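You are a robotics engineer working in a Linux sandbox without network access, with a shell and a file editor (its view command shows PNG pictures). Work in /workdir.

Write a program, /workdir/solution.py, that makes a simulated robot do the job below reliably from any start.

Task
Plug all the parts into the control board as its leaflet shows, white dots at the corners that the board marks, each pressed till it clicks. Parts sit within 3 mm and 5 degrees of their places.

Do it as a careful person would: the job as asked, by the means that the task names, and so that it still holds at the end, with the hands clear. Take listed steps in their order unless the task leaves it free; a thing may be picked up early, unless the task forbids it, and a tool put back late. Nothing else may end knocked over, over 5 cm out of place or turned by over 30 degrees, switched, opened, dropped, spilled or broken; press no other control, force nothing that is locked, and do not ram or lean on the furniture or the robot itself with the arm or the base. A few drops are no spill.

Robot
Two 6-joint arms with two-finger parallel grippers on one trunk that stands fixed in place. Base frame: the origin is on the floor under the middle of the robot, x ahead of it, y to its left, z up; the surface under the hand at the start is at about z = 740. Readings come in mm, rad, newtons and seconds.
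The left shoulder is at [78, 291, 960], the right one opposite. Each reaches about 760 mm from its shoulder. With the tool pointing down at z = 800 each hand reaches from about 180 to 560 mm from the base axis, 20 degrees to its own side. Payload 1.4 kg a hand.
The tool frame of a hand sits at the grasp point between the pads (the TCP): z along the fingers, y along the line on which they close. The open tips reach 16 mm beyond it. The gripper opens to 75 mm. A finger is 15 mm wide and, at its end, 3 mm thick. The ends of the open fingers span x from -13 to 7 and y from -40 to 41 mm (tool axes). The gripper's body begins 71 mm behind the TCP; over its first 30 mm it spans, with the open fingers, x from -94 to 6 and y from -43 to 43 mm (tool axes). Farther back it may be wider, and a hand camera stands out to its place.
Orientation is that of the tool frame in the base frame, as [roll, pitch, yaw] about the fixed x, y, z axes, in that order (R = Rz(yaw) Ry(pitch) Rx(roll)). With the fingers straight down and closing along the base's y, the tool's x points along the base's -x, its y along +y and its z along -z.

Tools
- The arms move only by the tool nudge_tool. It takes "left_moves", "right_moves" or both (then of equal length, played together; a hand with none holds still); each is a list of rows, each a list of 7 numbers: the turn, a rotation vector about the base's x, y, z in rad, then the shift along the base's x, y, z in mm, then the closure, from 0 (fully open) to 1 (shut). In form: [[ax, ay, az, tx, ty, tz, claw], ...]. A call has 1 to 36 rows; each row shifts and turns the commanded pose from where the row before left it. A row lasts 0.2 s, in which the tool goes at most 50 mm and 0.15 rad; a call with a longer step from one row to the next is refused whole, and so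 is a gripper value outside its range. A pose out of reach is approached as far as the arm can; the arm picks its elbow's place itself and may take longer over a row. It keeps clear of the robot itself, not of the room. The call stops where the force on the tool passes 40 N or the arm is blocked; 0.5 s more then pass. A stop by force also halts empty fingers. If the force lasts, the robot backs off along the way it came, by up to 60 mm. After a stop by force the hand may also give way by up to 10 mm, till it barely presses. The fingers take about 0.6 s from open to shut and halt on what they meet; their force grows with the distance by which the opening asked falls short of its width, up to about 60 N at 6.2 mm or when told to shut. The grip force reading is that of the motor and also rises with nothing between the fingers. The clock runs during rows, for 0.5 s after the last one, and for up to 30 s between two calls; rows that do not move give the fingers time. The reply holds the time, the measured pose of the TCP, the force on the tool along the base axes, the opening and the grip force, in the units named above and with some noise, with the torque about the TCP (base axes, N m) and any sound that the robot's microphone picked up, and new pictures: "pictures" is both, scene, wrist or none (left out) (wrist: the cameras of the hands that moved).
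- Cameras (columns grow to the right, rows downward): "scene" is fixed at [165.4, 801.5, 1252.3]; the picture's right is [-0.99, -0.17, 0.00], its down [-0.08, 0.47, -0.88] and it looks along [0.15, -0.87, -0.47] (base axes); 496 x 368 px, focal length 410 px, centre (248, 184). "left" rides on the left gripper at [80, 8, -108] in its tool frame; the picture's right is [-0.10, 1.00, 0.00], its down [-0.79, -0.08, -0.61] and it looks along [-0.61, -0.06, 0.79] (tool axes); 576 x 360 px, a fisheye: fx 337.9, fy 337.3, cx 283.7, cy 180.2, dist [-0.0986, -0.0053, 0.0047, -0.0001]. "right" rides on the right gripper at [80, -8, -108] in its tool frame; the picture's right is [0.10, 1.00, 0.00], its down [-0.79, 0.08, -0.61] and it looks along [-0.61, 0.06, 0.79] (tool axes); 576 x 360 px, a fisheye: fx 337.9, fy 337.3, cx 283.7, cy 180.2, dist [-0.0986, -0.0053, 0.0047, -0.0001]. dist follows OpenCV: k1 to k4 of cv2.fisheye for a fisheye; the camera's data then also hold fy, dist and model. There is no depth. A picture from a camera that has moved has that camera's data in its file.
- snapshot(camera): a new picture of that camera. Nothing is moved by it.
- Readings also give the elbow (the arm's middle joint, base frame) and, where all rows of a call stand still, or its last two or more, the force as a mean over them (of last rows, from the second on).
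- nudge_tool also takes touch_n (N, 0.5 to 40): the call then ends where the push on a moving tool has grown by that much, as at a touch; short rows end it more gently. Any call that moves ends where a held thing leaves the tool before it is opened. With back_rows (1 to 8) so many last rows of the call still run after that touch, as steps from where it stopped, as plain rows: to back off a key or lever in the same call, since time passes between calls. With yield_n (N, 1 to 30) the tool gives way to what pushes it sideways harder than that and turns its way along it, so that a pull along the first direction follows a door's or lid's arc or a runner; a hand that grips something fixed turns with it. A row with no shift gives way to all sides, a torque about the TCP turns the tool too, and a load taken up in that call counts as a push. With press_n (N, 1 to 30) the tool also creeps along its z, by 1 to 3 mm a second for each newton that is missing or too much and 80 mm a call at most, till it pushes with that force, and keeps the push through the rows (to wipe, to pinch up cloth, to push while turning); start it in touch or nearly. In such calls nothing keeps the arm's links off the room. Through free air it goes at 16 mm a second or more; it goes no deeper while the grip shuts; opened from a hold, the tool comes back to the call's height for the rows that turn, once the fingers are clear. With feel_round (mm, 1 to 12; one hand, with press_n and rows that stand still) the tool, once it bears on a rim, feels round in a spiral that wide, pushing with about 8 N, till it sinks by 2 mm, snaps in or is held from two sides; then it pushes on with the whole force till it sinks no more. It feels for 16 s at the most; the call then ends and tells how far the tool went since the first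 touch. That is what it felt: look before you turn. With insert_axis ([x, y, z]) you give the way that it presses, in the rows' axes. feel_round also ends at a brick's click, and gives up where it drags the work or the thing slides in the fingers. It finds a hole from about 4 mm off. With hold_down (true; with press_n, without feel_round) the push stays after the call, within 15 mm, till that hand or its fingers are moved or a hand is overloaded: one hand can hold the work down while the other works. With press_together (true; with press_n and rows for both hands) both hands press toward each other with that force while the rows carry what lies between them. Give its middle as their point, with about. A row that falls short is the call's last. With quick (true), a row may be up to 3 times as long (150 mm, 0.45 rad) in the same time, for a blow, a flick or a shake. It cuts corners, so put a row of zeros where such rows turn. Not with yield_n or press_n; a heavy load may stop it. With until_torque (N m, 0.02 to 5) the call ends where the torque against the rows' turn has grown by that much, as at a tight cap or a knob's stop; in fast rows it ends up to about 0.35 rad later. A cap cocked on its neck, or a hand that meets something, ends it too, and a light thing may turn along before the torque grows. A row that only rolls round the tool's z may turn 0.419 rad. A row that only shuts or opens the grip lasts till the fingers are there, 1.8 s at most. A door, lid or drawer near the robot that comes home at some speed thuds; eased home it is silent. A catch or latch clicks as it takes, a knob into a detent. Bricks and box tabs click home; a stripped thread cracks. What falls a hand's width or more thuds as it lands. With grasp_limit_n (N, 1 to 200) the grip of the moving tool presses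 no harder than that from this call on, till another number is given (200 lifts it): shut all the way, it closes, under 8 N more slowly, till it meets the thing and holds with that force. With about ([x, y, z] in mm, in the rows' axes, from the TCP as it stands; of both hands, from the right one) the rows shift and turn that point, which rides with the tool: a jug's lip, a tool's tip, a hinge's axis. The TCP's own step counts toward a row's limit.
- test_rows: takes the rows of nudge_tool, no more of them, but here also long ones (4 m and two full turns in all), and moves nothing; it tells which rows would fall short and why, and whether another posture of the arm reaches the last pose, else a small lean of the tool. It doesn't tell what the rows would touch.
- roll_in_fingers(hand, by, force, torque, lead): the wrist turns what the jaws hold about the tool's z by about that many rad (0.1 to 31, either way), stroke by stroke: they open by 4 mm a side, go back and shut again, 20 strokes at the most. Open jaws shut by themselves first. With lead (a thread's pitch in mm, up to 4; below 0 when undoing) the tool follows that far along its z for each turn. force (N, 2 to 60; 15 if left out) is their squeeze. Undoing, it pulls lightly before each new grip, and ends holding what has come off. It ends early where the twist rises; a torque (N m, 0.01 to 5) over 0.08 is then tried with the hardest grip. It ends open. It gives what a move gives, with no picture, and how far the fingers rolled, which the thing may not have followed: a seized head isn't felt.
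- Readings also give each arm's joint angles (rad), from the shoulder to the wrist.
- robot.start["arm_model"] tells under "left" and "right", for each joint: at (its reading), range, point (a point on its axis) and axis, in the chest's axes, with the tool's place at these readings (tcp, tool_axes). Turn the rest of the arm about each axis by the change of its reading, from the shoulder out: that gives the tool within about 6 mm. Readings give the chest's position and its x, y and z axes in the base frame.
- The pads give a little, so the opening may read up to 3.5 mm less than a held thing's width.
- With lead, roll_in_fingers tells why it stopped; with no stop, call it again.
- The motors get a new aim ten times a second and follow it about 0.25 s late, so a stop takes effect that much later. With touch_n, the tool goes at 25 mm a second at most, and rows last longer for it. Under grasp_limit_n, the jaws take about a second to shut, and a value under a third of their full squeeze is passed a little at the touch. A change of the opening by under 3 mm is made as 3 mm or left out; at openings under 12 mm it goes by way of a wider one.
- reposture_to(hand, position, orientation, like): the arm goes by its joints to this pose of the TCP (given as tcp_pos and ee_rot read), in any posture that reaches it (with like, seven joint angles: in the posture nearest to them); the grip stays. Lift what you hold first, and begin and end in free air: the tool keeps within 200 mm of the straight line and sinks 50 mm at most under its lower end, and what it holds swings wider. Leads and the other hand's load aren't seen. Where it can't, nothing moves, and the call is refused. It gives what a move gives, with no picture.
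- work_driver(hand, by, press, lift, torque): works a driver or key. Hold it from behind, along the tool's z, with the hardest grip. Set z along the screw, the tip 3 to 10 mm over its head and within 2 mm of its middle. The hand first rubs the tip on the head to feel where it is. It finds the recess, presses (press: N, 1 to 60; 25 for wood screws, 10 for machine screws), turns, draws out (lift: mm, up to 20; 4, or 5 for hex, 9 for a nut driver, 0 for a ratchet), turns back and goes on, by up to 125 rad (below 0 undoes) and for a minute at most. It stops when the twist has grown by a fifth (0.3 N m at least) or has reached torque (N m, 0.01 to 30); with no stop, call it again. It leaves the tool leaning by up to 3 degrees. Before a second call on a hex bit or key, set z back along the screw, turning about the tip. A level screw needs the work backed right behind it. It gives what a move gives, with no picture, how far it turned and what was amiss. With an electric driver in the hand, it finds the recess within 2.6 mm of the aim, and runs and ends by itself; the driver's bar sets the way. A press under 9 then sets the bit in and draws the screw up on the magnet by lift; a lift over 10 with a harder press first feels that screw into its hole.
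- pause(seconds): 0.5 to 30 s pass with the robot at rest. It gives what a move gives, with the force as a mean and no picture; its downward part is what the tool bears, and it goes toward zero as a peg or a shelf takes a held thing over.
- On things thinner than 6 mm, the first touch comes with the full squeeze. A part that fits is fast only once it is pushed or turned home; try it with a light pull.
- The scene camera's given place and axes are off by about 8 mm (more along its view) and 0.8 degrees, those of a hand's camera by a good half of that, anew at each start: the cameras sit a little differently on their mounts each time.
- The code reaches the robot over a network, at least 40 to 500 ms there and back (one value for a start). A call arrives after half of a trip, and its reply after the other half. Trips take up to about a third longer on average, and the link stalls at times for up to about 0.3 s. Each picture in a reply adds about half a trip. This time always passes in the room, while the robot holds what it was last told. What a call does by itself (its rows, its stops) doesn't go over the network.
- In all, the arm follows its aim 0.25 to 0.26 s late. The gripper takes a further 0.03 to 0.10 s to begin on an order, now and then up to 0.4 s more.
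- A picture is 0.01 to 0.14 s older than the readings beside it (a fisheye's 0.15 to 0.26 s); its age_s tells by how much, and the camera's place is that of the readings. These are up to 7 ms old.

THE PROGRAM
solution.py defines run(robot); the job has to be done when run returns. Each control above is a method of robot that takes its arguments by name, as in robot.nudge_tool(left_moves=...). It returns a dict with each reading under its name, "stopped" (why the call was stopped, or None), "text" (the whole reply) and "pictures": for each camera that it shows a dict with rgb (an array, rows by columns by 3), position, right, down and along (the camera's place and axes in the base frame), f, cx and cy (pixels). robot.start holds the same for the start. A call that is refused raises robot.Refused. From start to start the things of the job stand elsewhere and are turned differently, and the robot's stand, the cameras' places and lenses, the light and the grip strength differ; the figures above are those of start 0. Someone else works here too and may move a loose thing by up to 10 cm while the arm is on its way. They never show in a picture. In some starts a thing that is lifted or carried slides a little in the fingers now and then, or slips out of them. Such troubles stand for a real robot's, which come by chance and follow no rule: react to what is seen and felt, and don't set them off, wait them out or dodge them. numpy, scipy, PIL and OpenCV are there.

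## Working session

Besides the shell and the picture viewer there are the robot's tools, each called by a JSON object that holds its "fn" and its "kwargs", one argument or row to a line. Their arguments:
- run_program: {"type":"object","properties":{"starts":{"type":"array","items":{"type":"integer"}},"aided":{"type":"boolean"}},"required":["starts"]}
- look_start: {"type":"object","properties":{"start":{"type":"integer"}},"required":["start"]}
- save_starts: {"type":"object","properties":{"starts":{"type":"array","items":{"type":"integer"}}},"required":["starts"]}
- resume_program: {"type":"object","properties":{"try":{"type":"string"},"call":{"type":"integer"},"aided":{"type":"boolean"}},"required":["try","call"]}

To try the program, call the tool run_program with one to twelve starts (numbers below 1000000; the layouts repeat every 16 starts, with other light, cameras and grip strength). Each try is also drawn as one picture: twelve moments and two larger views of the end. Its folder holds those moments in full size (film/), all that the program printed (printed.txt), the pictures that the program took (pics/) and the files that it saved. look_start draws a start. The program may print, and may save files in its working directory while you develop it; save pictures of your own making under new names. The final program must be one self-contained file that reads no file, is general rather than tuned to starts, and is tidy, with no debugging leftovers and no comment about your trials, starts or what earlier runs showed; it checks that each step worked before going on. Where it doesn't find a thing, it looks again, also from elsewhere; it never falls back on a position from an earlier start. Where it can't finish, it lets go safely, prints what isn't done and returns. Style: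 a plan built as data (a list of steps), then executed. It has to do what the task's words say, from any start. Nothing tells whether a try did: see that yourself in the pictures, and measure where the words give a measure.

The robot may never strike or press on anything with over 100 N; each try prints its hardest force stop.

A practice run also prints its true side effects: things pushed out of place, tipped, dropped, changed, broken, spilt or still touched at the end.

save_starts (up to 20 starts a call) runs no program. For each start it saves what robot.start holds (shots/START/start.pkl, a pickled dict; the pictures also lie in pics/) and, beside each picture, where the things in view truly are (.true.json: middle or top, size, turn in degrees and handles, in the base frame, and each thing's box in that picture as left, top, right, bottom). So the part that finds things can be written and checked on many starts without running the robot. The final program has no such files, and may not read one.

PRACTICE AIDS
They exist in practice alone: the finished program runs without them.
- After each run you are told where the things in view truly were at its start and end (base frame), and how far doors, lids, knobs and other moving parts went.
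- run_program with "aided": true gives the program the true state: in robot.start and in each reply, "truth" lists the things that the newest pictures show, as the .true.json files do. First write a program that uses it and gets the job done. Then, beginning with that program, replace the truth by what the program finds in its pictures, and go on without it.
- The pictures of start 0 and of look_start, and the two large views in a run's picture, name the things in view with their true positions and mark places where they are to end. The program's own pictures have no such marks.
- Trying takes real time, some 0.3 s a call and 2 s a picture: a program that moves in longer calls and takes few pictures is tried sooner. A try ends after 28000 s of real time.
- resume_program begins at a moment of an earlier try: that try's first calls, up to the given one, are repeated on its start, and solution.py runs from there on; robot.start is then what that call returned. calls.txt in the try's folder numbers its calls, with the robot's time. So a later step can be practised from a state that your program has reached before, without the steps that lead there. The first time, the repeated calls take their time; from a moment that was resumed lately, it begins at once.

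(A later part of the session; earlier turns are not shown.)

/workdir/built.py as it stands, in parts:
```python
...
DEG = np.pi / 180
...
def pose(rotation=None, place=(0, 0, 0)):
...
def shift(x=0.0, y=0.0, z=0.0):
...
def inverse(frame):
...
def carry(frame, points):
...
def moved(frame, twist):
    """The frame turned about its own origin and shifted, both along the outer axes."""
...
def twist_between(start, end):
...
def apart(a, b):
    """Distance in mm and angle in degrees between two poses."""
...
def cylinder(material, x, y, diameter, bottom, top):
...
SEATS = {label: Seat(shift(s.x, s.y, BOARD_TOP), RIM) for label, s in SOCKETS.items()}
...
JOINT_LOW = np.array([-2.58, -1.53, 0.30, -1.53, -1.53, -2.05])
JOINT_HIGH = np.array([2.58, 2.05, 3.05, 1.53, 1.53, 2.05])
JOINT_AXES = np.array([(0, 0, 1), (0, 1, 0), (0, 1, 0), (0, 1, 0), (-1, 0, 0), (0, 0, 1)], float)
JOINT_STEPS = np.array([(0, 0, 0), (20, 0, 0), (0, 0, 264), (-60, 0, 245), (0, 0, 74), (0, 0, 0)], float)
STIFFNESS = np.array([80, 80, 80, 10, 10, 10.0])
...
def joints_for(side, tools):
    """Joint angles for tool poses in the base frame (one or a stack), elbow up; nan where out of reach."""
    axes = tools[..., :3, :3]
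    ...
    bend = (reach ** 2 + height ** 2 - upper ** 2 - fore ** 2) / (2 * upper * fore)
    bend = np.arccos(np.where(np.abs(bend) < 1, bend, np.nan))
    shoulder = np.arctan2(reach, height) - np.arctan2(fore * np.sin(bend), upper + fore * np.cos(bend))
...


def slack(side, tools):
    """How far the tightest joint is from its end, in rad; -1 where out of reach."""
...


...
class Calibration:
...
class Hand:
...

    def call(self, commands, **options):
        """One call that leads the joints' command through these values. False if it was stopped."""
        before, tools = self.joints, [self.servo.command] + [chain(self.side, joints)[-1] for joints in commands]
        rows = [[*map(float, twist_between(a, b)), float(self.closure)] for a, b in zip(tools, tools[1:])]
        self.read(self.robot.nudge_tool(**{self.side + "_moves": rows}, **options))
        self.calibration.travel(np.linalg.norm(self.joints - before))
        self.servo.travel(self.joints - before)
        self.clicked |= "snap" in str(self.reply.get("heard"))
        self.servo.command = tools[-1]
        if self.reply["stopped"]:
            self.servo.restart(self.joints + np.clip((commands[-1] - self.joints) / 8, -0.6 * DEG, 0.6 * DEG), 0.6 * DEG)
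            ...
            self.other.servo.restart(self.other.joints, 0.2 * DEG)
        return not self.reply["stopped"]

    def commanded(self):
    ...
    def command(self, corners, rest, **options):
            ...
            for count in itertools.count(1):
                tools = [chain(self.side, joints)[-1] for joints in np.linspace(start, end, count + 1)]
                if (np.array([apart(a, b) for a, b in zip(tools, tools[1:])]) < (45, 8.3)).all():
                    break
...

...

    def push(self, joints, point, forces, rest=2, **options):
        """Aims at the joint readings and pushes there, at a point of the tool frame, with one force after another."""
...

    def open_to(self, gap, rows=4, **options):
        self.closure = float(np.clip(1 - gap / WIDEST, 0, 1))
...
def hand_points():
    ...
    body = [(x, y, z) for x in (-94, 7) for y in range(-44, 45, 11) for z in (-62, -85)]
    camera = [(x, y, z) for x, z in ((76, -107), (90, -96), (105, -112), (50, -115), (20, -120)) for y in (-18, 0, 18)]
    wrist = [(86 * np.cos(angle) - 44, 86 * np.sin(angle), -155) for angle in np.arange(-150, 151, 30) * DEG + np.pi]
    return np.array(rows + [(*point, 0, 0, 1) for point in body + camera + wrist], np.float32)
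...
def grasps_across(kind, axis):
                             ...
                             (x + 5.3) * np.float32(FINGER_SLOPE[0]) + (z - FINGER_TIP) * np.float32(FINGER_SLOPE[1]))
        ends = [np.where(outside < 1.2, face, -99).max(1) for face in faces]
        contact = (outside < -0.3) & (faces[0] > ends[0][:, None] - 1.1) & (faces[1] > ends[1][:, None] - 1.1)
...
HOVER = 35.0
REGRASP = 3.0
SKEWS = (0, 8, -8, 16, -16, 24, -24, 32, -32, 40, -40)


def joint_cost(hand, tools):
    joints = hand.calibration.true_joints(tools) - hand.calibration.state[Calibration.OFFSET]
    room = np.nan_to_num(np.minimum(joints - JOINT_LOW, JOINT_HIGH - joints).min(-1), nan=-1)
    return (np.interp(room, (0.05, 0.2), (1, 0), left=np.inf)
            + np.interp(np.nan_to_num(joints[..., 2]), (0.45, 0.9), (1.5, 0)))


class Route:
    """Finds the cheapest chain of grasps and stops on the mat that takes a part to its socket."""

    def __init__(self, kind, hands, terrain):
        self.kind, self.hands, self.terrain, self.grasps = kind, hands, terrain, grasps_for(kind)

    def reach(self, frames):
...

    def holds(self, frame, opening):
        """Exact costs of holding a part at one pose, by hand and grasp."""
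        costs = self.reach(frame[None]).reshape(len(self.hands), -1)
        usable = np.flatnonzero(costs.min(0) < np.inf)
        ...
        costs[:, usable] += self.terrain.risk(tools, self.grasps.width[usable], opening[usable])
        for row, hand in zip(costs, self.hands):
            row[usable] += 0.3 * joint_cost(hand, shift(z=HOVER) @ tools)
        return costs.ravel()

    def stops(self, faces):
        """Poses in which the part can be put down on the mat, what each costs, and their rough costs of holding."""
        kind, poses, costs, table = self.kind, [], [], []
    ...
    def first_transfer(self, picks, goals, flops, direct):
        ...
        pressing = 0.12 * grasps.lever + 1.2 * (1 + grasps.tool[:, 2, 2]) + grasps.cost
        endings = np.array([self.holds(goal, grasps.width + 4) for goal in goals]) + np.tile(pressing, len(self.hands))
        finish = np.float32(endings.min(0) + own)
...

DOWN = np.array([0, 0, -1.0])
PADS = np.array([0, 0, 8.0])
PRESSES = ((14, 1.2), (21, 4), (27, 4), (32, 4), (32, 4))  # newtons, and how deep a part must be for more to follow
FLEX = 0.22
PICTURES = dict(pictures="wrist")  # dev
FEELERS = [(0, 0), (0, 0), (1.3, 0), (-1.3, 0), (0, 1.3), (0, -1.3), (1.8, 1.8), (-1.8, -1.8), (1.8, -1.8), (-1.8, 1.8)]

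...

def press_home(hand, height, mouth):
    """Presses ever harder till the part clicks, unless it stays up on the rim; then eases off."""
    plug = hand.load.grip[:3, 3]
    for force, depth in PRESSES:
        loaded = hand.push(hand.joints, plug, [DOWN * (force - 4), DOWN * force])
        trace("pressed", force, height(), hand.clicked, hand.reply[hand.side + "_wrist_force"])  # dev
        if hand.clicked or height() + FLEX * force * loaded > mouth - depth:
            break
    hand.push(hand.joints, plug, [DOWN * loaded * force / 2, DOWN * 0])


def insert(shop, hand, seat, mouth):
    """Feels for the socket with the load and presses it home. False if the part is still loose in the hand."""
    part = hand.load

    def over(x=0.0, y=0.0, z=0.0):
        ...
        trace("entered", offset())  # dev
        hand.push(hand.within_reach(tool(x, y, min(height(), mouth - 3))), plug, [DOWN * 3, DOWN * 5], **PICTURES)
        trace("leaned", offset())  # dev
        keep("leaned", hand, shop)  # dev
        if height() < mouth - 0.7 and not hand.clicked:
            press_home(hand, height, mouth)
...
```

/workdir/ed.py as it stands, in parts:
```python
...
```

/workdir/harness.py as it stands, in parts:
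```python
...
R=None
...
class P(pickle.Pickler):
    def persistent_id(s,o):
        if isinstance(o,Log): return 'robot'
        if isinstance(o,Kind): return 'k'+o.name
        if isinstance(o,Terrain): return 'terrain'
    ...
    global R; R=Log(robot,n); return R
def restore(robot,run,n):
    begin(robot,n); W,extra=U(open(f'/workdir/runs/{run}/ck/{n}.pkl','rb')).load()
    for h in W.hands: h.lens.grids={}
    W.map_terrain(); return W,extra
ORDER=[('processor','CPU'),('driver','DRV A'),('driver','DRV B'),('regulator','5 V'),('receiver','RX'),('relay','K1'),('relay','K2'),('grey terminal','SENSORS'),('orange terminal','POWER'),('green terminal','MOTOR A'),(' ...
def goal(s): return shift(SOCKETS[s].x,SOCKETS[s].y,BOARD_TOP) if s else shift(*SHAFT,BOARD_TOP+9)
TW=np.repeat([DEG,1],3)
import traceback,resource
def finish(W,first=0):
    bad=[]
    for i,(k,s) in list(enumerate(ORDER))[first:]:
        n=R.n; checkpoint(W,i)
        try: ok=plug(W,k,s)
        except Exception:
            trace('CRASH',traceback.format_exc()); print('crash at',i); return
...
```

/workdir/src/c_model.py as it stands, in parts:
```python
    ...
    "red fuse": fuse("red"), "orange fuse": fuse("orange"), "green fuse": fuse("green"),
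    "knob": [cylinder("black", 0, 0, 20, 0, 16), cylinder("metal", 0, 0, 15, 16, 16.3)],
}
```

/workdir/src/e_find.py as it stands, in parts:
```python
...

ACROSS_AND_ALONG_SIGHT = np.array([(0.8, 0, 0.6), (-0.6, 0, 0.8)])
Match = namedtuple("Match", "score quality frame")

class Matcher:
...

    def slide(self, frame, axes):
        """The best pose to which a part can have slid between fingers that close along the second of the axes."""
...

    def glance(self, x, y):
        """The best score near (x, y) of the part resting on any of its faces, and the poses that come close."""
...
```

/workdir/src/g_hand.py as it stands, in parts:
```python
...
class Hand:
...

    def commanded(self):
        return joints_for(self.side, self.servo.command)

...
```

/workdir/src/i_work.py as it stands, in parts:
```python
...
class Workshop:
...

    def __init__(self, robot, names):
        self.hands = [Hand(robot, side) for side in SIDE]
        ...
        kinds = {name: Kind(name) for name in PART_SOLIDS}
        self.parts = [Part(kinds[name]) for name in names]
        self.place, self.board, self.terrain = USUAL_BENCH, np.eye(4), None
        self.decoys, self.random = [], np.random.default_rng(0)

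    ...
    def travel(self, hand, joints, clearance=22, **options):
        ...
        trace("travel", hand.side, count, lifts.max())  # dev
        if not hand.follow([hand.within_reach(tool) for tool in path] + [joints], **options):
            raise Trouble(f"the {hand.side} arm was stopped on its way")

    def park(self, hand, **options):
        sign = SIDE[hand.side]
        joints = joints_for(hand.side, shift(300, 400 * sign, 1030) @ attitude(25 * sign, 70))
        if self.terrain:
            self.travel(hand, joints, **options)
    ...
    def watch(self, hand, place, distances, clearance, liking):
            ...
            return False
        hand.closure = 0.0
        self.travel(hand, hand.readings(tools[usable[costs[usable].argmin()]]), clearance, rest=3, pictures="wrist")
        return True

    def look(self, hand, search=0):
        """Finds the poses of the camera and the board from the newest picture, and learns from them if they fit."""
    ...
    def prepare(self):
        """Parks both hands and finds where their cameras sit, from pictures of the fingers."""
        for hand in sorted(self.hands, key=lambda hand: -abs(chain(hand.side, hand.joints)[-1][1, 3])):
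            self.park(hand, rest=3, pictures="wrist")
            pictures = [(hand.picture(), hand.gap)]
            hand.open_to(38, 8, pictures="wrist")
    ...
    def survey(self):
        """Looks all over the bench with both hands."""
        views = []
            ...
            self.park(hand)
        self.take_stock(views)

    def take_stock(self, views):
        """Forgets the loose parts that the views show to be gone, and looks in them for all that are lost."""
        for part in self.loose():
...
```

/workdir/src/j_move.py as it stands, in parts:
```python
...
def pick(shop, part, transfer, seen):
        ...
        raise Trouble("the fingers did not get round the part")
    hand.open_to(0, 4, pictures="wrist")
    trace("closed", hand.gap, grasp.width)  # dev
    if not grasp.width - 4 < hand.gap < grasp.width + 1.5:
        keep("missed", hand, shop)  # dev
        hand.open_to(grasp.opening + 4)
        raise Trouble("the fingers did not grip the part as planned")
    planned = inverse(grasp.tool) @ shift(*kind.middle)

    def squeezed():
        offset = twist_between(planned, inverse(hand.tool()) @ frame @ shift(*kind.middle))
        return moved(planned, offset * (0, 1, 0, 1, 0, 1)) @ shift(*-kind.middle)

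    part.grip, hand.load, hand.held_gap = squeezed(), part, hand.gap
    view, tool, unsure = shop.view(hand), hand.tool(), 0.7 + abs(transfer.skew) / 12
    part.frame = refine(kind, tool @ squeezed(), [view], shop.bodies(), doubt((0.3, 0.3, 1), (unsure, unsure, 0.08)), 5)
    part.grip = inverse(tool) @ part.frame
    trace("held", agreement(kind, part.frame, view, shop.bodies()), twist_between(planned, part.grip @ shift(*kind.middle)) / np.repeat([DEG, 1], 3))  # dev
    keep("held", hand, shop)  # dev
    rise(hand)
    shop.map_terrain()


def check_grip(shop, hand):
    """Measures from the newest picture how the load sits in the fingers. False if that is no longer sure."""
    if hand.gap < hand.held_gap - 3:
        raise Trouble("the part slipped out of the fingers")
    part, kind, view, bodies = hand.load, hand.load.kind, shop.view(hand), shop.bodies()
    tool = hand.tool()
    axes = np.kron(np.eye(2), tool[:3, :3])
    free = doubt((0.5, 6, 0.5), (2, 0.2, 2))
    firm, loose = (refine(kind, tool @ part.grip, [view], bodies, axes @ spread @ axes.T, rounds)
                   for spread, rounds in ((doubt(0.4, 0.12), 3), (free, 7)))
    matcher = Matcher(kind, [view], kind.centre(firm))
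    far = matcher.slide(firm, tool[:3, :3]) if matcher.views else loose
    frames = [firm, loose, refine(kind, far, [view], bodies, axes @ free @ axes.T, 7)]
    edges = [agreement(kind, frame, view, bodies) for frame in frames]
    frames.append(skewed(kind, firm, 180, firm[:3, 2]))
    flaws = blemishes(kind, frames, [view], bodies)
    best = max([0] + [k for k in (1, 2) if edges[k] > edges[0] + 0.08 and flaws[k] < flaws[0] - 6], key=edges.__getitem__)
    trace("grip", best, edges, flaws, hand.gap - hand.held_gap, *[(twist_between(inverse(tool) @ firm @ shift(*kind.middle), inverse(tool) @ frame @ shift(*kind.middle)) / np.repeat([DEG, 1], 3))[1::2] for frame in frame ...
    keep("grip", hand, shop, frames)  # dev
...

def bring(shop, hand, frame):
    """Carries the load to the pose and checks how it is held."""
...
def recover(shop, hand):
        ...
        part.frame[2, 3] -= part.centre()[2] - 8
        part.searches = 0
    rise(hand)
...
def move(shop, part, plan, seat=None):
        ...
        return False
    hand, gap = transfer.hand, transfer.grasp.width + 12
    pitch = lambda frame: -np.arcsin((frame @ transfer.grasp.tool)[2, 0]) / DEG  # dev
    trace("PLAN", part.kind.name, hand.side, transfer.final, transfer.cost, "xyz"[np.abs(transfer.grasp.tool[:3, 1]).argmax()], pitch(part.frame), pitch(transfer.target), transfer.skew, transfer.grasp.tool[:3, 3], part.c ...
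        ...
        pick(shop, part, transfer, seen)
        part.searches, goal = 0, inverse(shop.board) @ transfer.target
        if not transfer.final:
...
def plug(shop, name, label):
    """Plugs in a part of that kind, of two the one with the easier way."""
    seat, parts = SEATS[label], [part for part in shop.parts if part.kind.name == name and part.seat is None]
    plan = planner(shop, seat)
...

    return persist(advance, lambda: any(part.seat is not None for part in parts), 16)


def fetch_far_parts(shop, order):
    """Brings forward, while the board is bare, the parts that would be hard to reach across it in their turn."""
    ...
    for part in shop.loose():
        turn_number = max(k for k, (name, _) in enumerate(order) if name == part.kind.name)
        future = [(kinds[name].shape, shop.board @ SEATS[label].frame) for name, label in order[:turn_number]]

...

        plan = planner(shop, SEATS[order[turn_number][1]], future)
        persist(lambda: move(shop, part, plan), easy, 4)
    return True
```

```bash
cd /workdir; cat > e1.py <<'E'
from ed import *
sub('src/f_kin.py',
'elbow up; nan where out of reach."""','elbow up; out of range where out of reach."""',
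'np.arccos(np.where(np.abs(bend) < 1, bend, np.nan))','np.arccos(bend.clip(-1, 1))',
'JOINT_STEPS = np','JOINT_TURNS = np.pad(np.cross(np.eye(3), JOINT_AXES[:, None]), ((0, 0), (0, 1), (0, 1)))\nJOINT_STEPS = np')
cut('src/f_kin.py','def slack',None,'''def slack(joints):
    """How far the tightest joint is from its end, in rad."""
    return np.minimum(joints - JOINT_LOW, JOINT_HIGH - joints).min(-1)


def chain(side, joints):
    """The frames of the six links and of the tool, for one set of joint angles or a stack."""
    frames, frame = [], pose(None, SHOULDER[side])
    for step, turning, angle in zip(JOINT_STEPS, JOINT_TURNS, np.transpose(joints)[..., None, None]):
        frame = frame @ (pose(None, step) + np.sin(angle) * turning + (1 - np.cos(angle)) * (turning @ turning))
        frames.append(frame)
    return frames + [frame @ pose(None, WRIST_TO_TOOL)]


def jacobian(side, joints, point):
    """How the tool turns and how a point of its frame moves with each joint, a column to each."""
    *links, tool = chain(side, joints)
    place = (tool[..., :3, :3] @ point[..., None])[..., 0] + tool[..., :3, 3]
    axes = np.array([link[..., :3, :3] @ axis for link, axis in zip(links, JOINT_AXES)])
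    return np.moveaxis(np.concatenate([axes, np.cross(axes, place - np.array(links)[..., :3, 3])], -1), 0, -1)


def deflection(side, joints, point, force):
    """How far the command must lead the soft joints for a point of the tool frame to press down with the force."""
    return -force * jacobian(side, joints, point)[..., 5, :] / 1000 / STIFFNESS
''')
sub('src/g_hand.py',
'''    def call(self, commands, **options):
        """One call that leads the joints' command through these values. False if it was stopped."""
        before, tools = self.joints, [self.servo.command] + [chain(self.side, joints)[-1] for joints in commands]
        rows = [[*map(float, twist_between(a, b)), float(self.closure)] for a, b in zip(tools, tools[1:])]
        self.read(self.robot.nudge_tool(**{self.side + "_moves": rows}, **options))
''','''    def rows(self, commands):
        tools = [self.servo.command, *chain(self.side, commands)[-1]]
        return {self.side + "_moves": [[*map(float, twist_between(a, b)), float(self.closure)]
                                       for a, b in zip(tools, tools[1:])]}

    def call(self, commands, **options):
        """One call that leads the joints' command through these values. False if it was stopped or cut short."""
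        before = self.joints
        self.read(self.robot.nudge_tool(**self.rows(commands), **options))
''',
'''        self.servo.command = tools[-1]
''','''        self.servo.command = chain(self.side, commands[-1])[-1]
        cut_short = "out of reach" in self.reply["text"]
        if cut_short:
            trace("CLIPPED")  # dev
            self.servo.restart(self.joints + self.servo.lead(self.joints, self.heading), 1.5 * DEG)
''',
'''        return not self.reply["stopped"]
''','''        return not (self.reply["stopped"] or cut_short)
''',
'''                tools = [chain(self.side, joints)[-1] for joints in np.linspace(start, end, count + 1)]
''','''                tools = chain(self.side, np.linspace(start, end, count + 1))[-1]
''')
cut('src/g_hand.py','    def push(','    def open_to','''    def pushing(self, joints, point, force):
        """The command that aims at the joint readings and presses down there, at a point of the tool frame."""
        return joints + self.servo.lead(joints) + deflection(
            self.side, joints + self.calibration.state[Calibration.OFFSET], point, force)

    def can_push(self, point, force):
        command = self.pushing(self.joints, point, force)
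        return slack(command) > 0.01 and "fall short" not in self.robot.test_rows(**self.rows([command]))["text"]

    def push(self, joints, point, forces, **options):
        return self.command([self.pushing(joints, point, force) for force in forces], 2, **options)

''')
sub('src/h_plan.py',
'''    camera = [(x, y, z) for x, z in ((76, -107), (90, -96), (105, -112), (50, -115), (20, -120)) for y in (-18, 0, 18)]
''','''    camera = [(x, y, z) for y in (-18, 0, 18)
              for x, z in ((76, -107), (90, -96), (105, -112), (102, -124), (81, -140), (50, -115), (20, -120))]
''',
'np.where(outside < 1.2, face, -99)','np.where(outside < 2.2, face, -99)',
'''def joint_cost(hand, tools):
    joints = hand.calibration.true_joints(tools) - hand.calibration.state[Calibration.OFFSET]
    room = np.nan_to_num(np.minimum(joints - JOINT_LOW, JOINT_HIGH - joints).min(-1), nan=-1)
    return (np.interp(room, (0.05, 0.2), (1, 0), left=np.inf)
            + np.interp(np.nan_to_num(joints[..., 2]), (0.45, 0.9), (1.5, 0)))
''','''def joint_cost(hand, tools):
    joints = hand.calibration.true_joints(tools) - hand.calibration.state[Calibration.OFFSET]
    return np.interp(slack(joints), (0.05, 0.2), (1, 0), left=np.inf) + np.interp(joints[..., 2], (0.45, 0.9), (1.5, 0))


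def command_cost(hand, tools, gaps, points, force):
    """The cost of the commands that press with the force at these poses, by how near to being refused they come."""
    joints = hand.calibration.true_joints(tools)
    joints += (deflection(hand.side, joints, points, force) if force else 0) - hand.calibration.state[Calibration.OFFSET]
    x, _, z = hand_at(chain(hand.side, joints)[-1], gaps, gaps)
    room = np.maximum(x - TRUNK.high[0, 0], z - TRUNK.high[0, 2] - 15)[:, HAND[:, 2] > -150].min(1)
    return np.interp(room, (3, 13), (1, 0), left=np.inf) + np.where(slack(joints) > 0.03, 0, np.inf)
''',
'''    def holds(self, frame, opening):
        """Exact costs of holding a part at one pose, by hand and grasp."""
''','''    def holds(self, frame, opening, force=0):
        """Exact costs of holding a part at one pose and pressing it down with the force, by hand and grasp."""
''',
'''        for row, hand in zip(costs, self.hands):
            row[usable] += 0.3 * joint_cost(hand, shift(z=HOVER) @ tools)
''','''        for row, hand in zip(costs, self.hands):
            usable = np.flatnonzero(row < np.inf)
            tools, plugs = frame @ self.grasps.tool[usable], np.linalg.inv(self.grasps.tool[usable])[:, :3, 3]
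            row[usable] += (0.3 * joint_cost(hand, shift(z=HOVER) @ tools)
                            + command_cost(hand, tools, opening[usable], plugs, force))
''',
'''self.holds(goal, grasps.width + 4) for goal in goals]) + np.tile(pressing, len(self.hands))''','''self.holds(goal, grasps.width + 4, FIRM) for goal in goals]) + np.tile(pressing, len(self.hands))''',
'REGRASP = 3.0\n','REGRASP = 3.0\nFIRM = 23\n')
sub('src/j_move.py',
'''DOWN = np.array([0, 0, -1.0])
''','',
'PRESSES = ((14, 1.2), (21, 4), (27, 4), (32, 4), (32, 4))  # newtons, and how deep a part must be for more to follow','PRESSES = (14, 21, 27, 32, 32)',
'plug, [DOWN * 3, DOWN * 5], **PICTURES)','plug, [3, 5])',
'''        keep("leaned", hand, shop)  # dev
        if height() < mouth - 0.7 and not hand.clicked:''','''        if height() < mouth + 3 and not hand.clicked:''',
'PICTURES = dict(pictures="wrist")  # dev\n','')
cut('src/j_move.py','def press_home','def insert','''def press_home(hand, height, mouth):
    """Presses ever harder till the part clicks, but hard only if it has sunk into the socket; then eases off."""
    plug, load = hand.load.grip[:3, 3], 0
    for force in PRESSES:
        if not hand.can_push(plug, force):
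            trace("NOROOM", force)  # dev
            break
        load = force * hand.push(hand.joints, plug, [force - 4, force])
        trace("pressed", force, height(), hand.clicked, hand.reply[hand.side + "_wrist_force"])  # dev
        if hand.clicked or force > PRESSES[0] and height() + FLEX * load > mouth - 3:
            break
    hand.push(hand.joints, plug, [load / 2, 0])


''')
E
python3 e1.py && python3 dev.py && python3 - <<'E'
from built import *
import time
j=np.random.default_rng(0).uniform(-1,1,(5,6))+(0,0,1.5,0,0,0); p=np.array([3,4,20.])
T=chain('left',j)[-1]; print(abs(joints_for('left',T)-j).max(), abs(jacobian('left',j,np.tile(p,(5,1)))[2]-jacobian('left',j[2],p)).max())
J=jacobian('left',j[0],p); e=np.eye(6)*1e-6; print(abs(np.array([(carry(chain('left',j[0]+d)[-1],p)-carry(T[0],p))*1e6 for d in e]).T-J[3:]).max())
t=time.time(); [chain('left',j[0]) for _ in range(1000)]; print(time.time()-t)
E
time python3 t5.py
```

```text
3.141592653589796 0.0
0.0003220580675815654
0.08876371383666992
[1397, 1388, 1569, 1558, 1594, 1567, 1583, 1560, 1192, 1192, 1192, 1668] 11.643689393997192 204
1 30 13s 
0 32 33s redf 16:ry-1>0,lz-35>55,lx-35>55 | oraf 13:rz-35>55,lx-35>55 | gref 15:ry-3>-5,rz-35>55,lx45>-45
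3 29 10s gref FAIL0/131
2 35 36s redf 21:ly50>-40^,lx0>0 | oraf 16:ry-17>-20,rz-35>55,lx-30>60 | gref 16:ly30>30,lz-35>55,lx-35>55
4 30 11s 
6 23 12s orat FAIL0/56 | gret 13:ly42>45~-8,ry50>-40,ry40>40 | redf FAIL0/148
7 28 7s reg 10:lx38>35~8,rx30>30 | gref 12:ly45>45~-24,ly-40>50
5 32 39s redf 17:ly-4>-5,rz-35>55,rx-35>55 | oraf 18:rz4>5,rz-35>55,lx-35>55 | gref 16:ry-13>-15,lz-35>55,lx-35>55
8 29 19s 
9 28 17s dri FAIL0/68 | oraf 15:ry-5>-5,rz-35>55,lx-35>55 | gref 15:ly-4>-5,rz-35>55,lx-35>55
10 29 15s reg 17:ly50>50~-40,rx-25>-25 | rec FAIL0/90 | gret 13:ry43>45~-8,ry-35>55,ly40>40
11 25 10s orat FAIL1/54 | gref 21:ry44>-45^,lx-15>-15
12 32 39s redf 15:ry4>5,rz-35>55,rx-35>55 | oraf 17:rz-6>-5,rz-35>55,lx45>-45 | gref 13:rz-36>55,lx-35>55
13 34 48s redf 22:ly48>-40^,rx-15>-15 | oraf 17:ry-16>-30,rz-35>55,lx-35>55 | gref 16:ry-1>-0,rz-35>55,lx-35>55
14 34 28s oraf 15:ry-1>-5,rz-35>55,lx-30>60 | gref 15:ry44>45,rz-35>55,lx-35>55
15 35 47s redf 15:ly-5>-5,lz-35>55,rx-35>55 | oraf 16:ry10>10,rz-35>55,lx45>-45 | gref 17:ry-25>-25,rz-35>55,lx-35>55
real	3m43.575s
user	6m28.859s
sys	0m2.202s
```

```bash
cd /workdir; cat > e2.py <<'E'
from ed import *
sub('src/e_find.py',
'''ACROSS_AND_ALONG_SIGHT = np.array([(0.8, 0, 0.6), (-0.6, 0, 0.8)])
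''','')
cut('src/e_find.py','    def slide(','    def glance','''    def slide(self, frame, ways):
        """The best pose that a part reaches by a mix of the twists, each taken up to once in either sense."""
        for spread in (1, 0.4):
            twists = self.random.uniform(-spread, spread, (300, len(ways))) @ ways
            frames = np.array([moved(frame @ shift(*self.kind.middle), twist) for twist in twists]) @ shift(*-self.kind.middle)
            frame = frames[self.rate(frames)[0].argmax()]
        return frame

''')
cut('src/j_move.py','    hand.open_to(0, 4, pictures="wrist")','def bring','''    hand.open_to(0, 4, pictures="wrist")
    trace("closed", hand.gap, grasp.width)  # dev
    if not grasp.width - 4 < hand.gap < np.ptp(kind.corners @ grasp.tool[:3, 1]) + 1.5:
        keep("missed", hand, shop)  # dev
        hand.open_to(grasp.opening + 4)
        raise Trouble("the fingers did not grip the part as planned")
    planned = inverse(grasp.tool) @ shift(*kind.middle)

    def squeezed():
        offset = twist_between(planned, inverse(hand.tool()) @ frame @ shift(*kind.middle))
        return moved(planned, offset * (0, 1, 0, 1, 0, 1)) @ shift(*-kind.middle)

    part.grip, hand.load, hand.held_gap = squeezed(), part, hand.gap
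    view, tool, unsure, bodies = shop.view(hand), hand.tool(), 0.7 + abs(transfer.skew) / 12, shop.bodies()
    frames = [tool @ squeezed()]
    frames.append(refine(kind, frames[0], [view], bodies, doubt((0.3, 0.3, 1), (unsure, unsure, 0.08)), 5))
    expected, measured = (agreement(kind, frame, view, bodies) for frame in frames)
    believed = measured > 0.5 and (mismatch(kind, *frames)[0] < 3 * unsure or measured > expected + 0.2)
    part.frame = frames[int(believed)]
    part.grip = inverse(tool) @ part.frame
    trace("held", believed, expected, measured, twist_between(*[frame @ shift(*kind.middle) for frame in frames]) / np.repeat([DEG, 1], 3))  # dev
    keep("held", hand, shop)  # dev
    rise(hand)
    shop.map_terrain()


def slips(tool, centre):
    """Twists about a held part's middle for its usual slips: round the pads, up or down, and across."""
    closing = tool[:3, 1]
    across = np.cross(closing, (0, 0, 1)) / np.linalg.norm(closing[:2])
    return np.array([np.r_[closing, np.cross(closing, centre - carry(tool, PADS))] * 6 * DEG,
                     np.r_[0, 0, 0, 2.5 * np.cross(across, closing)], np.r_[0, 0, 0, 0.5 * across]])


def check_grip(shop, hand):
    """Measures from the newest picture how the load sits in the fingers. False if that is no longer sure."""
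    if hand.gap < hand.held_gap - 3:
        raise Trouble("the part slipped out of the fingers")
    part, kind, view, bodies = hand.load, hand.load.kind, shop.view(hand), shop.bodies()
    tool = hand.tool()
    firm = refine(kind, tool @ part.grip, [view], bodies, doubt(0.4, 0.12), 3)
    ways, matcher = slips(tool, kind.centre(firm)), Matcher(kind, [view], kind.centre(firm))
    starts = [tool @ part.grip, matcher.slide(firm, 4.5 * ways) if matcher.views else firm]
    frames = [firm] + [refine(kind, start, [view], bodies, ways.T @ ways + doubt(0.4, 0.15), 7) for start in starts]
    edges = [agreement(kind, frame, view, bodies) for frame in frames]
    frames.append(skewed(kind, firm, 180, firm[:3, 2]))
    flaws = blemishes(kind, frames, [view], bodies)
    best = max([0] + [k for k in (1, 2) if edges[k] > max(edges[0] + 0.08, 0.5) and flaws[k] < flaws[0] - 6],
               key=edges.__getitem__)
    trace("grip", best, edges, flaws, hand.gap - hand.held_gap, *[(twist_between(tool @ part.grip @ shift(*kind.middle), frame @ shift(*kind.middle)) / np.repeat([DEG, 1], 3))[[0, 1, 3, 4, 5]].round(1) for frame in frames[:3]])  # dev
    keep("grip", hand, shop, frames)  # dev
    if flaws[3] < 0.8 * flaws[:3].min() - 15:
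        part.grip, part.frame = inverse(tool) @ frames[3], part.frame @ inverse(firm) @ frames[3]
        return False
    part.grip = inverse(tool) @ frames[best]
    return edges[best] > 0.3


''')
sub('src/i_work.py',
'''        if not hand.follow([hand.within_reach(tool) for tool in path] + [joints], **options):
            raise Trouble(f"the {hand.side} arm was stopped on its way")
''','''        if not hand.follow([hand.within_reach(tool) for tool in path] + [joints], **options):
            raise Trouble(f"the {hand.side} arm was stopped on its way")
        if np.abs(hand.joints - joints).max() > 3.5 * DEG:
            trace("ASTRAY", (hand.joints - joints) / DEG)  # dev
            hand.lose_track()
            raise Trouble(f"the {hand.side} arm did not get where it was sent")
''')
sub('src/g_hand.py',
'''            self.servo.restart(self.joints + self.servo.lead(self.joints, self.heading), 1.5 * DEG)
''','''            self.lose_track()
''',
'''    def commanded(self):
''','''    def lose_track(self):
        """The command is not where it was thought to be: takes it to be near the joints."""
        self.servo.restart(self.joints + self.servo.lead(self.joints, self.heading), 1.5 * DEG)

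    def commanded(self):
''')
sub('src/j_move.py','''def fetch_far_parts(shop, order):''','''def fetch_far_parts(shop):''',
'in enumerate(order) if','in enumerate(LEAFLET) if','in order[:turn_number]]','in LEAFLET[:turn_number]]','SEATS[order[turn_number][1]]','SEATS[LEAFLET[turn_number][1]]')
sub('src/c_model.py','''    "knob": [cylinder("black", 0, 0, 20, 0, 16), cylinder("metal", 0, 0, 15, 16, 16.3)],
}
''','''    "knob": [cylinder("black", 0, 0, 20, 0, 16), cylinder("metal", 0, 0, 15, 16, 16.3)],
}

# Each part and its socket, in the leaflet's order.
LEAFLET = [("processor", "CPU"), ("driver", "DRV A"), ("driver", "DRV B"), ("regulator", "5 V"), ("receiver", "RX"),
           ("relay", "K1"), ("relay", "K2"), ("grey terminal", "SENSORS"), ("orange terminal", "POWER"),
           ("green terminal", "MOTOR A"), ("green terminal", "MOTOR B"), ("red fuse", "50 A"),
           ("orange fuse", "40 A"), ("green fuse", "30 A"), ("knob", "shaft")]
''')
sub('src/i_work.py','def __init__(self, robot, names):','def __init__(self, robot):','for name in names]','for name, _ in LEAFLET]',
'''        """Parks both hands and finds where their cameras sit, from pictures of the fingers."""
        for hand in sorted(self.hands, key=lambda hand: -abs(chain(hand.side, hand.joints)[-1][1, 3])):
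            self.park(hand, rest=3, pictures="wrist")
''','''        """Parks both hands and finds where their cameras sit, from pictures of the fingers. False if that fails."""
        misfits = []
        for hand in sorted(self.hands, key=lambda hand: -abs(chain(hand.side, hand.joints)[-1][1, 3])):
            self.park(hand, rest=3, pictures="wrist")
''',
'''            hand.closure = 0.0

    def find_bench''','''            hand.closure = 0.0
            misfits.append(misfit)
        return max(misfits) < 3

    def find_bench''',
'''        """Looks all over the bench with both hands."""''','''        """Looks all over the bench with both hands. False if no part is to be seen."""''',
'''        self.take_stock(views)

    def take_stock''','''        self.take_stock(views)
        return bool(self.loose())

    def take_stock''')
open('src/k_run.py','w').write('''

def clear_hands(shop):
    """Sets down whatever is still held and parks both hands."""
    for hand in shop.hands:
        if hand.load:
            recover(shop, hand)
        hand.closure = 0.0
        if shop.terrain and not hand.parked:
            shop.park(hand, rest=3)
    return not any(hand.load for hand in shop.hands)


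# ---------------------------------------------------------------- the plan

Step = namedtuple("Step", "title action arguments", defaults=[()])
PLAN = [
    Step("find where the hands' cameras sit", Workshop.prepare),
    Step("find the board and the parts", Workshop.survey),
    Step("bring forward the parts that lie behind the board", fetch_far_parts),
    *[Step(f"plug the {name} into {label}", plug, (name, label)) for name, label in LEAFLET],
]
LAST_STEP = Step("take the hands clear", clear_hands)


def attempt(shop, step):
    """Carries out a step, up to three times if it meets trouble, and tells whether it worked."""
    for _ in range(3):
        try:
            return step.action(shop, *step.arguments)
        except (Trouble, shop.refusal, np.linalg.LinAlgError) as trouble:
            trace("ATTEMPT", trouble)  # dev
            print(f"{step.title}: {trouble}")
    return False


def run(robot):
    shop, left = Workshop(robot), list(PLAN)
    shop, left = resumed(shop, left)  # dev
    while left and attempt(shop, left[0]):
        trace("DONE", left[0].title)  # dev
        left.pop(0)
        checkpoint(shop, len(left))  # dev
    if not attempt(shop, LAST_STEP):
        left.append(LAST_STEP)
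    print("Not done: " + "; ".join(step.title for step in left) if left else "All parts have clicked home.")
''')
sub('src/i_work.py','self.decoys, self.random = [], np.random.default_rng(0)','self.decoys, self.random, self.refusal = [], np.random.default_rng(0), robot.Refused')
open('src/z_dev.py','a').write('def resumed(shop, left): return shop, left  # dev\n')
cut('harness.py','def restore',None,'''def restore(robot,run,n):
    begin(robot,n); W,extra=U(open(f'/workdir/runs/{run}/ck/{n}.pkl','rb')).load()
    for h in W.hands: h.lens.grids={}
    W.refusal=robot.Refused; W.map_terrain(); return W,extra
TW=np.repeat([DEG,1],3)
import traceback,resource
def go():
    try: built.run(R)
    except Exception: trace('CRASH',traceback.format_exc()); print('crash')
    print('cpu',int(time.process_time()),'MB',resource.getrusage(0).ru_maxrss//1024)
def whole(robot): begin(robot); go()
def resume(robot,run,n,count=99):
    W,left=restore(robot,run,n); built.Workshop.__init__=lambda *a:None; built.resumed=lambda *a:(W,PLAN[-left:][:count]); go()
''')
sub('harness.py',"        if isinstance(o,Kind): return","        if o is R.Refused: return 'refused'\n        if isinstance(o,Kind): return")
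E
python3 e2.py && python3 dev.py && python3 -c "import harness"; grep -h " mount " runs/020*/trace.txt | awk '{print $5,$6}' | tr '\n' ' '; grep -c ASTRAY runs/020*/trace.txt; grep -h " miss " runs/020_start{17,23,24}/trace.txt | python3 -c "
import sys,re
v=[(max(abs(float(x)) for x in re.findall(r'\[(.*?)\]',l)[0].split()),l.split()[5],l.split()[6]) for l in sys.stdin]
import numpy as np
for r in '023': a=[x[0] for x in v if x[2]==r and x[1]=='False']; print(r,len(a),np.percentile(a,[50,90,99,100]))"
```

```text
left 0.19 right 0.26 left 0.19 right 0.23 left 0.25 right 0.24 right 0.30 left 0.22 right 0.31 left 0.22 runs/020_start17/trace.txt:0
runs/020_start18/trace.txt:0
runs/020_start21/trace.txt:0
runs/020_start23/trace.txt:0
runs/020_start24/trace.txt:0Traceback (most recent call last):
  File "<string>", line 5, in <module>
    for r in '023': a=[x[0] for x in v if x[2]==r and x[1]=='False']; print(r,len(a),np.percentile(a,[50,90,99,100]))
                                                                                     ~~~~~~~~~~~~~^^^^^^^^^^^^^^^^^^
    return _quantile_unchecked(
        a, q, axis, out, overwrite_input, method, keepdims, weights)
    return _ureduce(a,
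                    func=_quantile_ureduce_func,
    ...<5 lines>...
                    overwrite_input=overwrite_input,
                    method=method)
    r = func(a, **kwargs)
    result = _quantile(arr,
                       quantiles=q,
    ...<2 lines>...
                       out=out,
                       weights=wgt)
    slices_having_nans = np.isnan(arr[-1, ...])
                                  ~~~^^^^^^^^^
IndexError: index -1 is out of bounds for axis 0 with size 0
```

```bash
cd /workdir; grep -h " miss " runs/020_start{17,23,24}/trace.txt | python3 -c "
import sys,re
v=[(max(abs(float(x)) for x in re.findall(r'\[(.*?)\]',l)[0].split()),l.split()[5],l.split()[6]) for l in sys.stdin]
import numpy as np
for r in '23': a=[x[0] for x in v if x[2]==r and x[1]=='False']; print(r,len(a),np.percentile(a,[50,90,99,100]))"
cat > e3.py <<'E'
from ed import *
sub('src/i_work.py',
''' from pictures of the fingers. False if that fails."""
        misfits = []
''',''' from pictures of the fingers."""
''',
'''            misfits.append(misfit)
        return max(misfits) < 3
''','''            if misfit > 2:
                raise Trouble(f"the {hand.side} fingers do not show as they should")
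''',
' False if no part is to be seen."""','"""',
'''        return bool(self.loose())
''','')
sub('src/j_move.py',
'''    return persist(advance, lambda: any(part.seat is not None for part in parts), 16)
''','''    if not persist(advance, lambda: any(part.seat is not None for part in parts), 8):
        raise Trouble("the part is not in yet")
''',
'''    seat, parts = SEATS[label], [part''','''    seat, parts = SEATS[label], [part''',
'''easy, 4)
    return True
''','''easy, 4)
''')
sub('src/k_run.py','''    return not any(hand.load for hand in shop.hands)
''','',
'''            return step.action(shop, *step.arguments)
''','''            step.action(shop, *step.arguments)
            return True
''')
E
python3 e3.py && python3 dev.py && python3 -c "import harness"; cat solution.py
```

```text
2 447 [0.38  0.874 1.304 1.71 ]
3 383 [0.53  1.078 2.076 3.02 ]
import sys; sys.path.insert(0,"/workdir")
from harness import *
def run(robot): whole(robot)
```

```bash
cd /workdir; cat > e4.py <<'E'
from ed import *
sub('src/i_work.py','> 3.5 * DEG:\n            trace("ASTRAY"','> 4.5 * DEG:\n            trace("ASTRAY"')
sub('src/j_move.py','''    hand, gap = transfer.hand, transfer.grasp.width + 12
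''','''    hand, gap, goal = transfer.hand, transfer.grasp.width + 12, inverse(shop.board) @ transfer.target
''','part.searches, goal = 0, inverse(shop.board) @ transfer.target','part.searches = 0',
'''    if not persist(advance, lambda: any(part.seat is not None for part in parts), 8):
''','''    def filled():
        return any(part.seat is not None and apart(part.seat, seat.frame)[0] < 5 for part in shop.parts)

    if not persist(advance, filled, 8):
''')
E
python3 e4.py && python3 dev.py && python3 -c "import harness"
```

```text
(no output)
```

{"fn": "run_program", "kwargs": {
  "starts": [16,28,29,30,31],
  "aided": true
}}

```text
start 16: the program ran to its end; ended at 1487 s after 620 calls; force stops 1, the hardest at 46 N; side effects: drive main is still touched; picture: runs/023_start16/film.png
truly, at the start (base frame, mm): processor module middle [542.0, -42.0, 758.0], turned -153.0 degrees; regulator module middle [432.0, 302.0, 757.0], turned 69.0 degrees; receiver module middle [552.0, 13.0, 758.0], turned 73.0 degrees; motor driver middle [213.0, 316.0, 751.0], turned -63.0 degrees; motor driver middle [529.0, 158.0, 756.0], turned 105.0 degrees; plug-in relay middle [539.0, 91.0, 756.0], turned -37.0 degrees; plug-in relay middle [562.0, 185.0, 756.0], turned 86.0 degrees; green blade fuse middle [401.0, -216.0, 752.0], turned 18.0 degrees; orange blade fuse middle [520.0, -98.0, 752.0], turned -84.0 degrees; red blade fuse middle [484.0, -124.0, 752.0], turned 82.0 degrees; two-way terminal block middle [354.0, -209.0, 755.0], turned 10.0 degrees; two-way terminal block middle [510.0, -253.0, 755.0], turned 164.0 degrees; three-way terminal block middle [288.0, -9.0, 755.0], turned -9.0 degrees; four-way terminal block middle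 [553.0, -90.0, 755.0], turned -54.0 degrees; speed knob middle [225.0, 193.0, 752.0], turned -56.0 degrees; folded club t-shirt middle [380.0, -418.0, 771.0], turned -89.0 degrees
truly, at the end (base frame, mm): processor module middle [371.0, -6.0, 775.0], turned -89.0 degrees; regulator module middle [419.0, -26.0, 775.0], turned -90.0 degrees; receiver module middle [419.0, -60.0, 776.0], turned -91.0 degrees; motor driver middle [419.0, 10.0, 777.0], turned -90.0 degrees; motor driver middle [419.0, 46.0, 777.0], turned -90.0 degrees; plug-in relay middle [419.0, 118.0, 781.0], turned 90.0 degrees; plug-in relay middle [419.0, 82.0, 781.0], turned -90.0 degrees; green blade fuse middle [401.0, -217.0, 752.0], turned 18.0 degrees; orange blade fuse middle [520.0, -98.0, 752.0], turned -84.0 degrees; red blade fuse middle [484.0, -124.0, 752.0], turned 82.0 degrees; two-way terminal block middle [510.0, -253.0, 755.0], turned 164.0 degrees; four-way terminal block middle [279.0, 170.0, 756.0], turned 162.0 degrees; speed knob middle [224.0, 193.0, 752.0], turned -55.0 degrees; blue project board middle [405.0, 30.0, 749.0], turned -90.0 degrees; control board middle [415.0, 30.0, 768.0], turned -90.0 degrees; folded club t-shirt middle [380.0, -418.0, 771.0], turned -89.0 degrees
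plug the grey terminal into SENSORS: the part is not in yet
plug the grey terminal into SENSORS: the part is not in yet
plug the grey terminal into SENSORS: the part is not in yet
take the hands clear: the left arm was stopped on its way
take the hands clear: the left arm was stopped on its way
take the hands clear: the left arm was stopped on its way
Not done: plug the grey terminal into SENSORS; plug the orange terminal into POWER; plug the green terminal into MOTOR A; plug the green terminal into MOTOR B; plug the red fuse into 50 A; plug the orange fuse into 40 A; plug the green fuse into 30 A; plug the knob into shaft; take the hands clear
cpu 258 MB 437

start 28: the program ran to its end; ended at 1837 s after 584 calls; force stops 0; side effects: none; picture: runs/023_start28/film.png
truly, at the start (base frame, mm): processor module middle [543.0, 310.0, 758.0], turned -115.0 degrees; regulator module middle [281.0, 284.0, 757.0], turned 120.0 degrees; receiver module middle [360.0, 190.0, 758.0], turned -106.0 degrees; motor driver middle [401.0, 239.0, 756.0], turned 8.0 degrees; motor driver middle [299.0, 2.0, 756.0], turned -85.0 degrees; plug-in relay middle [225.0, 72.0, 752.0], turned -175.0 degrees; plug-in relay middle [537.0, 113.0, 756.0], turned -49.0 degrees; green blade fuse middle [262.0, -63.0, 752.0], turned 87.0 degrees; orange blade fuse middle [305.0, -109.0, 752.0], turned -92.0 degrees; red blade fuse middle [485.0, -212.0, 752.0], turned 68.0 degrees; two-way terminal block middle [533.0, -222.0, 755.0], turned 28.0 degrees; two-way terminal block middle [520.0, -87.0, 755.0], turned 13.0 degrees; three-way terminal block middle [570.0, -257.0, 755.0], turned -66.0 degrees; four-way terminal block middle [559.0, -133.0, 755.0],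 turned -19.0 degrees; speed knob middle [240.0, 213.0, 756.0], turned -166.0 degrees; folded club t-shirt middle [380.0, -418.0, 771.0], turned -89.0 degrees
truly, at the end (base frame, mm): processor module middle [371.0, -6.0, 775.0], turned -90.0 degrees; regulator module middle [419.0, -26.0, 775.0], turned -89.0 degrees; receiver module middle [419.0, -60.0, 776.0], turned -90.0 degrees; motor driver middle [419.0, 10.0, 777.0], turned -90.0 degrees; motor driver middle [419.0, 46.0, 777.0], turned -89.0 degrees; plug-in relay middle [419.0, 82.0, 781.0], turned 90.0 degrees; plug-in relay middle [419.0, 118.0, 781.0], turned 90.0 degrees; green blade fuse middle [370.0, 118.0, 780.0], turned 89.0 degrees; orange blade fuse middle [371.0, 80.0, 780.0], turned -90.0 degrees; red blade fuse middle [371.0, 42.0, 780.0], turned 91.0 degrees; two-way terminal block middle [463.0, 76.0, 777.0], turned -90.0 degrees; two-way terminal block middle [463.0, 118.0, 777.0], turned -90.0 degrees; three-way terminal block middle [463.0, 22.0, 777.0], turned -90.0 degrees; four-way terminal block middle [463.0, -40.0, 777.0], turned -90.0 degrees; speed knob middle [371.0, -58.0, 786.0], turned -48.0 degrees; folded club t-shirt middle [380.0, -418.0, 771.0], turned -89.0 degrees
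All parts have clicked home.
cpu 341 MB 435

start 29: the program ran to its end; ended at 1850 s after 633 calls; force stops 0; side effects: none; picture: runs/023_start29/film.png
truly, at the start (base frame, mm): processor module middle [553.0, 147.0, 758.0], turned -123.0 degrees; regulator module middle [525.0, -140.0, 757.0], turned 124.0 degrees; receiver module middle [505.0, 147.0, 758.0], turned -173.0 degrees; motor driver middle [258.0, -157.0, 756.0], turned 85.0 degrees; motor driver middle [278.0, 122.0, 756.0], turned -41.0 degrees; plug-in relay middle [547.0, 18.0, 756.0], turned 151.0 degrees; plug-in relay middle [507.0, 30.0, 756.0], turned 127.0 degrees; green blade fuse middle [498.0, -382.0, 752.0], turned -70.0 degrees; orange blade fuse middle [226.0, -68.0, 748.0], turned -93.0 degrees; red blade fuse middle [268.0, 4.0, 752.0], turned -164.0 degrees; two-way terminal block middle [241.0, -306.0, 755.0], turned 87.0 degrees; two-way terminal block middle [365.0, -342.0, 755.0], turned -5.0 degrees; three-way terminal block middle [281.0, -265.0, 755.0], turned 41.0 degrees; four-way terminal block middle [274.0, -100.0, 755.0], turned 122.0 degrees; speed knob middle [450.0, 162.0, 756.0], turned -84.0 degrees; dusting brush middle [290.0, 365.0, 783.0], turned -90.0 degrees
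truly, at the end (base frame, mm): processor module middle [371.0, -156.0, 775.0], turned -90.0 degrees; regulator module middle [419.0, -176.0, 775.0], turned -89.0 degrees; receiver module middle [419.0, -210.0, 776.0], turned -90.0 degrees; motor driver middle [419.0, -140.0, 777.0], turned -90.0 degrees; motor driver middle [419.0, -104.0, 777.0], turned -90.0 degrees; plug-in relay middle [419.0, -68.0, 781.0], turned 90.0 degrees; plug-in relay middle [419.0, -32.0, 781.0], turned 90.0 degrees; green blade fuse middle [371.0, -32.0, 780.0], turned 90.0 degrees; orange blade fuse middle [371.0, -70.0, 780.0], turned 89.0 degrees; two-way terminal block middle [463.0, -74.0, 777.0], turned -91.0 degrees; two-way terminal block middle [463.0, -32.0, 777.0], turned -91.0 degrees; three-way terminal block middle [463.0, -128.0, 777.0], turned -90.0 degrees; four-way terminal block middle [464.0, -190.0, 777.0], turned -91.0 degrees; speed knob middle [371.0, -208.0, 786.0], turned -104.0 degrees; dusting brush middle [290.0, 365.0, 783.0], turned -90.0 degrees; alcohol bottle middle [395.0, 370.0, 788.0], turned -90.0 degrees
All parts have clicked home.
cpu 381 MB 438

start 30: the program ran to its end; ended at 1924 s after 685 calls; force stops 0; side effects: none; picture: runs/023_start30/film.png
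truly, at the start (base frame, mm): processor module middle [575.0, -101.0, 758.0], turned -91.0 degrees; regulator module middle [342.0, 192.0, 751.0], turned 171.0 degrees; receiver module middle [340.0, -95.0, 758.0], turned -28.0 degrees; motor driver middle [288.0, -96.0, 756.0], turned -108.0 degrees; motor driver middle [414.0, 95.0, 756.0], turned 14.0 degrees; plug-in relay middle [512.0, 90.0, 756.0], turned -106.0 degrees; plug-in relay middle [314.0, 127.0, 756.0], turned -166.0 degrees; green blade fuse middle [391.0, -263.0, 752.0], turned 73.0 degrees; orange blade fuse middle [501.0, -408.0, 752.0], turned -16.0 degrees; red blade fuse middle [328.0, -35.0, 752.0], turned -13.0 degrees; two-way terminal block middle [619.0, -399.0, 755.0], turned -168.0 degrees; two-way terminal block middle [290.0, -299.0, 755.0], turned -69.0 degrees; three-way terminal block middle [318.0, -188.0, 755.0], turned 161.0 degrees; four-way terminal block middle [403.0, -349.0, 755.0], turned 102.0 degrees; speed knob middle [483.0, 23.0, 756.0], turned 173.0 degrees; control board middle [465.0, -120.0, 768.0], turned -90.0 degrees
truly, at the end (base frame, mm): processor module middle [421.0, -156.0, 775.0], turned -90.0 degrees; regulator module middle [469.0, -176.0, 775.0], turned -90.0 degrees; receiver module middle [469.0, -210.0, 776.0], turned -90.0 degrees; motor driver middle [469.0, -140.0, 777.0], turned -90.0 degrees; motor driver middle [469.0, -104.0, 777.0], turned -90.0 degrees; plug-in relay middle [469.0, -32.0, 781.0], turned 90.0 degrees; plug-in relay middle [469.0, -68.0, 781.0], turned 90.0 degrees; green blade fuse middle [421.0, -32.0, 780.0], turned 90.0 degrees; orange blade fuse middle [421.0, -70.0, 780.0], turned 89.0 degrees; red blade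 fuse middle [421.0, -108.0, 781.0], turned 90.0 degrees; two-way terminal block middle [513.0, -32.0, 777.0], turned -90.0 degrees; two-way terminal block middle [513.0, -74.0, 777.0], turned -90.0 degrees; three-way terminal block middle [513.0, -128.0, 777.0], turned -90.0 degrees; four-way terminal block middle [513.0, -190.0, 777.0], turned -91.0 degrees; speed knob middle [421.0, -208.0, 786.0], turned -111.0 degrees; alcohol bottle middle [445.0, 370.0, 788.0], turned -90.0 degrees
All parts have clicked home.
cpu 334 MB 439

start 31: the program ran to its end; ended at 1677 s after 557 calls; force stops 0; side effects: none; picture: runs/023_start31/film.png
truly, at the start (base frame, mm): processor module middle [582.0, 330.0, 756.0], turned -18.0 degrees; regulator module middle [403.0, 359.0, 757.0], turned -99.0 degrees; receiver module middle [522.0, 236.0, 758.0], turned 135.0 degrees; motor driver middle [545.0, 104.0, 756.0], turned -61.0 degrees; motor driver middle [295.0, 78.0, 756.0], turned -179.0 degrees; plug-in relay middle [243.0, 217.0, 756.0], turned -112.0 degrees; plug-in relay middle [433.0, 273.0, 756.0], turned -15.0 degrees; green blade fuse middle [226.0, 43.0, 750.0], turned -127.0 degrees; orange blade fuse middle [509.0, -83.0, 752.0], turned 62.0 degrees; red blade fuse middle [284.0, 206.0, 752.0], turned -26.0 degrees; two-way terminal block middle [429.0, -214.0, 755.0], turned 32.0 degrees; two-way terminal block middle [368.0, -122.0, 755.0], turned -148.0 degrees; three-way terminal block middle [274.0, -130.0, 755.0], turned -9.0 degrees; four-way terminal block middle [557.0, -198.0, 755.0], turned 36.0 degrees; speed knob middle [285.0, -11.0, 756.0], turned 75.0 degrees; folded club t-shirt middle [380.0, -368.0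, 771.0], turned -89.0 degrees
truly, at the end (base frame, mm): processor module middle [372.0, 44.0, 775.0], turned -91.0 degrees; regulator module middle [419.0, 24.0, 775.0], turned -90.0 degrees; receiver module middle [419.0, -10.0, 776.0], turned -90.0 degrees; motor driver middle [420.0, 60.0, 777.0], turned -90.0 degrees; motor driver middle [420.0, 96.0, 777.0], turned -91.0 degrees; plug-in relay middle [420.0, 132.0, 781.0], turned 89.0 degrees; plug-in relay middle [420.0, 168.0, 781.0], turned 89.0 degrees; green blade fuse middle [372.0, 168.0, 780.0], turned 89.0 degrees; orange blade fuse middle [372.0, 130.0, 780.0], turned -91.0 degrees; red blade fuse middle [372.0, 92.0, 780.0], turned 90.0 degrees; two-way terminal block middle [465.0, 168.0, 777.0], turned -91.0 degrees; two-way terminal block middle [464.0, 126.0, 777.0], turned -91.0 degrees; three-way terminal block middle [464.0, 72.0, 777.0], turned -91.0 degrees; four-way terminal block middle [464.0, 10.0, 777.0], turned -90.0 degrees; speed knob middle [371.0, -8.0, 786.0], turned 64.0 degrees; folded club t-shirt middle [380.0, -368.0, 771.0], turned -89.0 degrees
All parts have clicked home.
cpu 369 MB 442
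```

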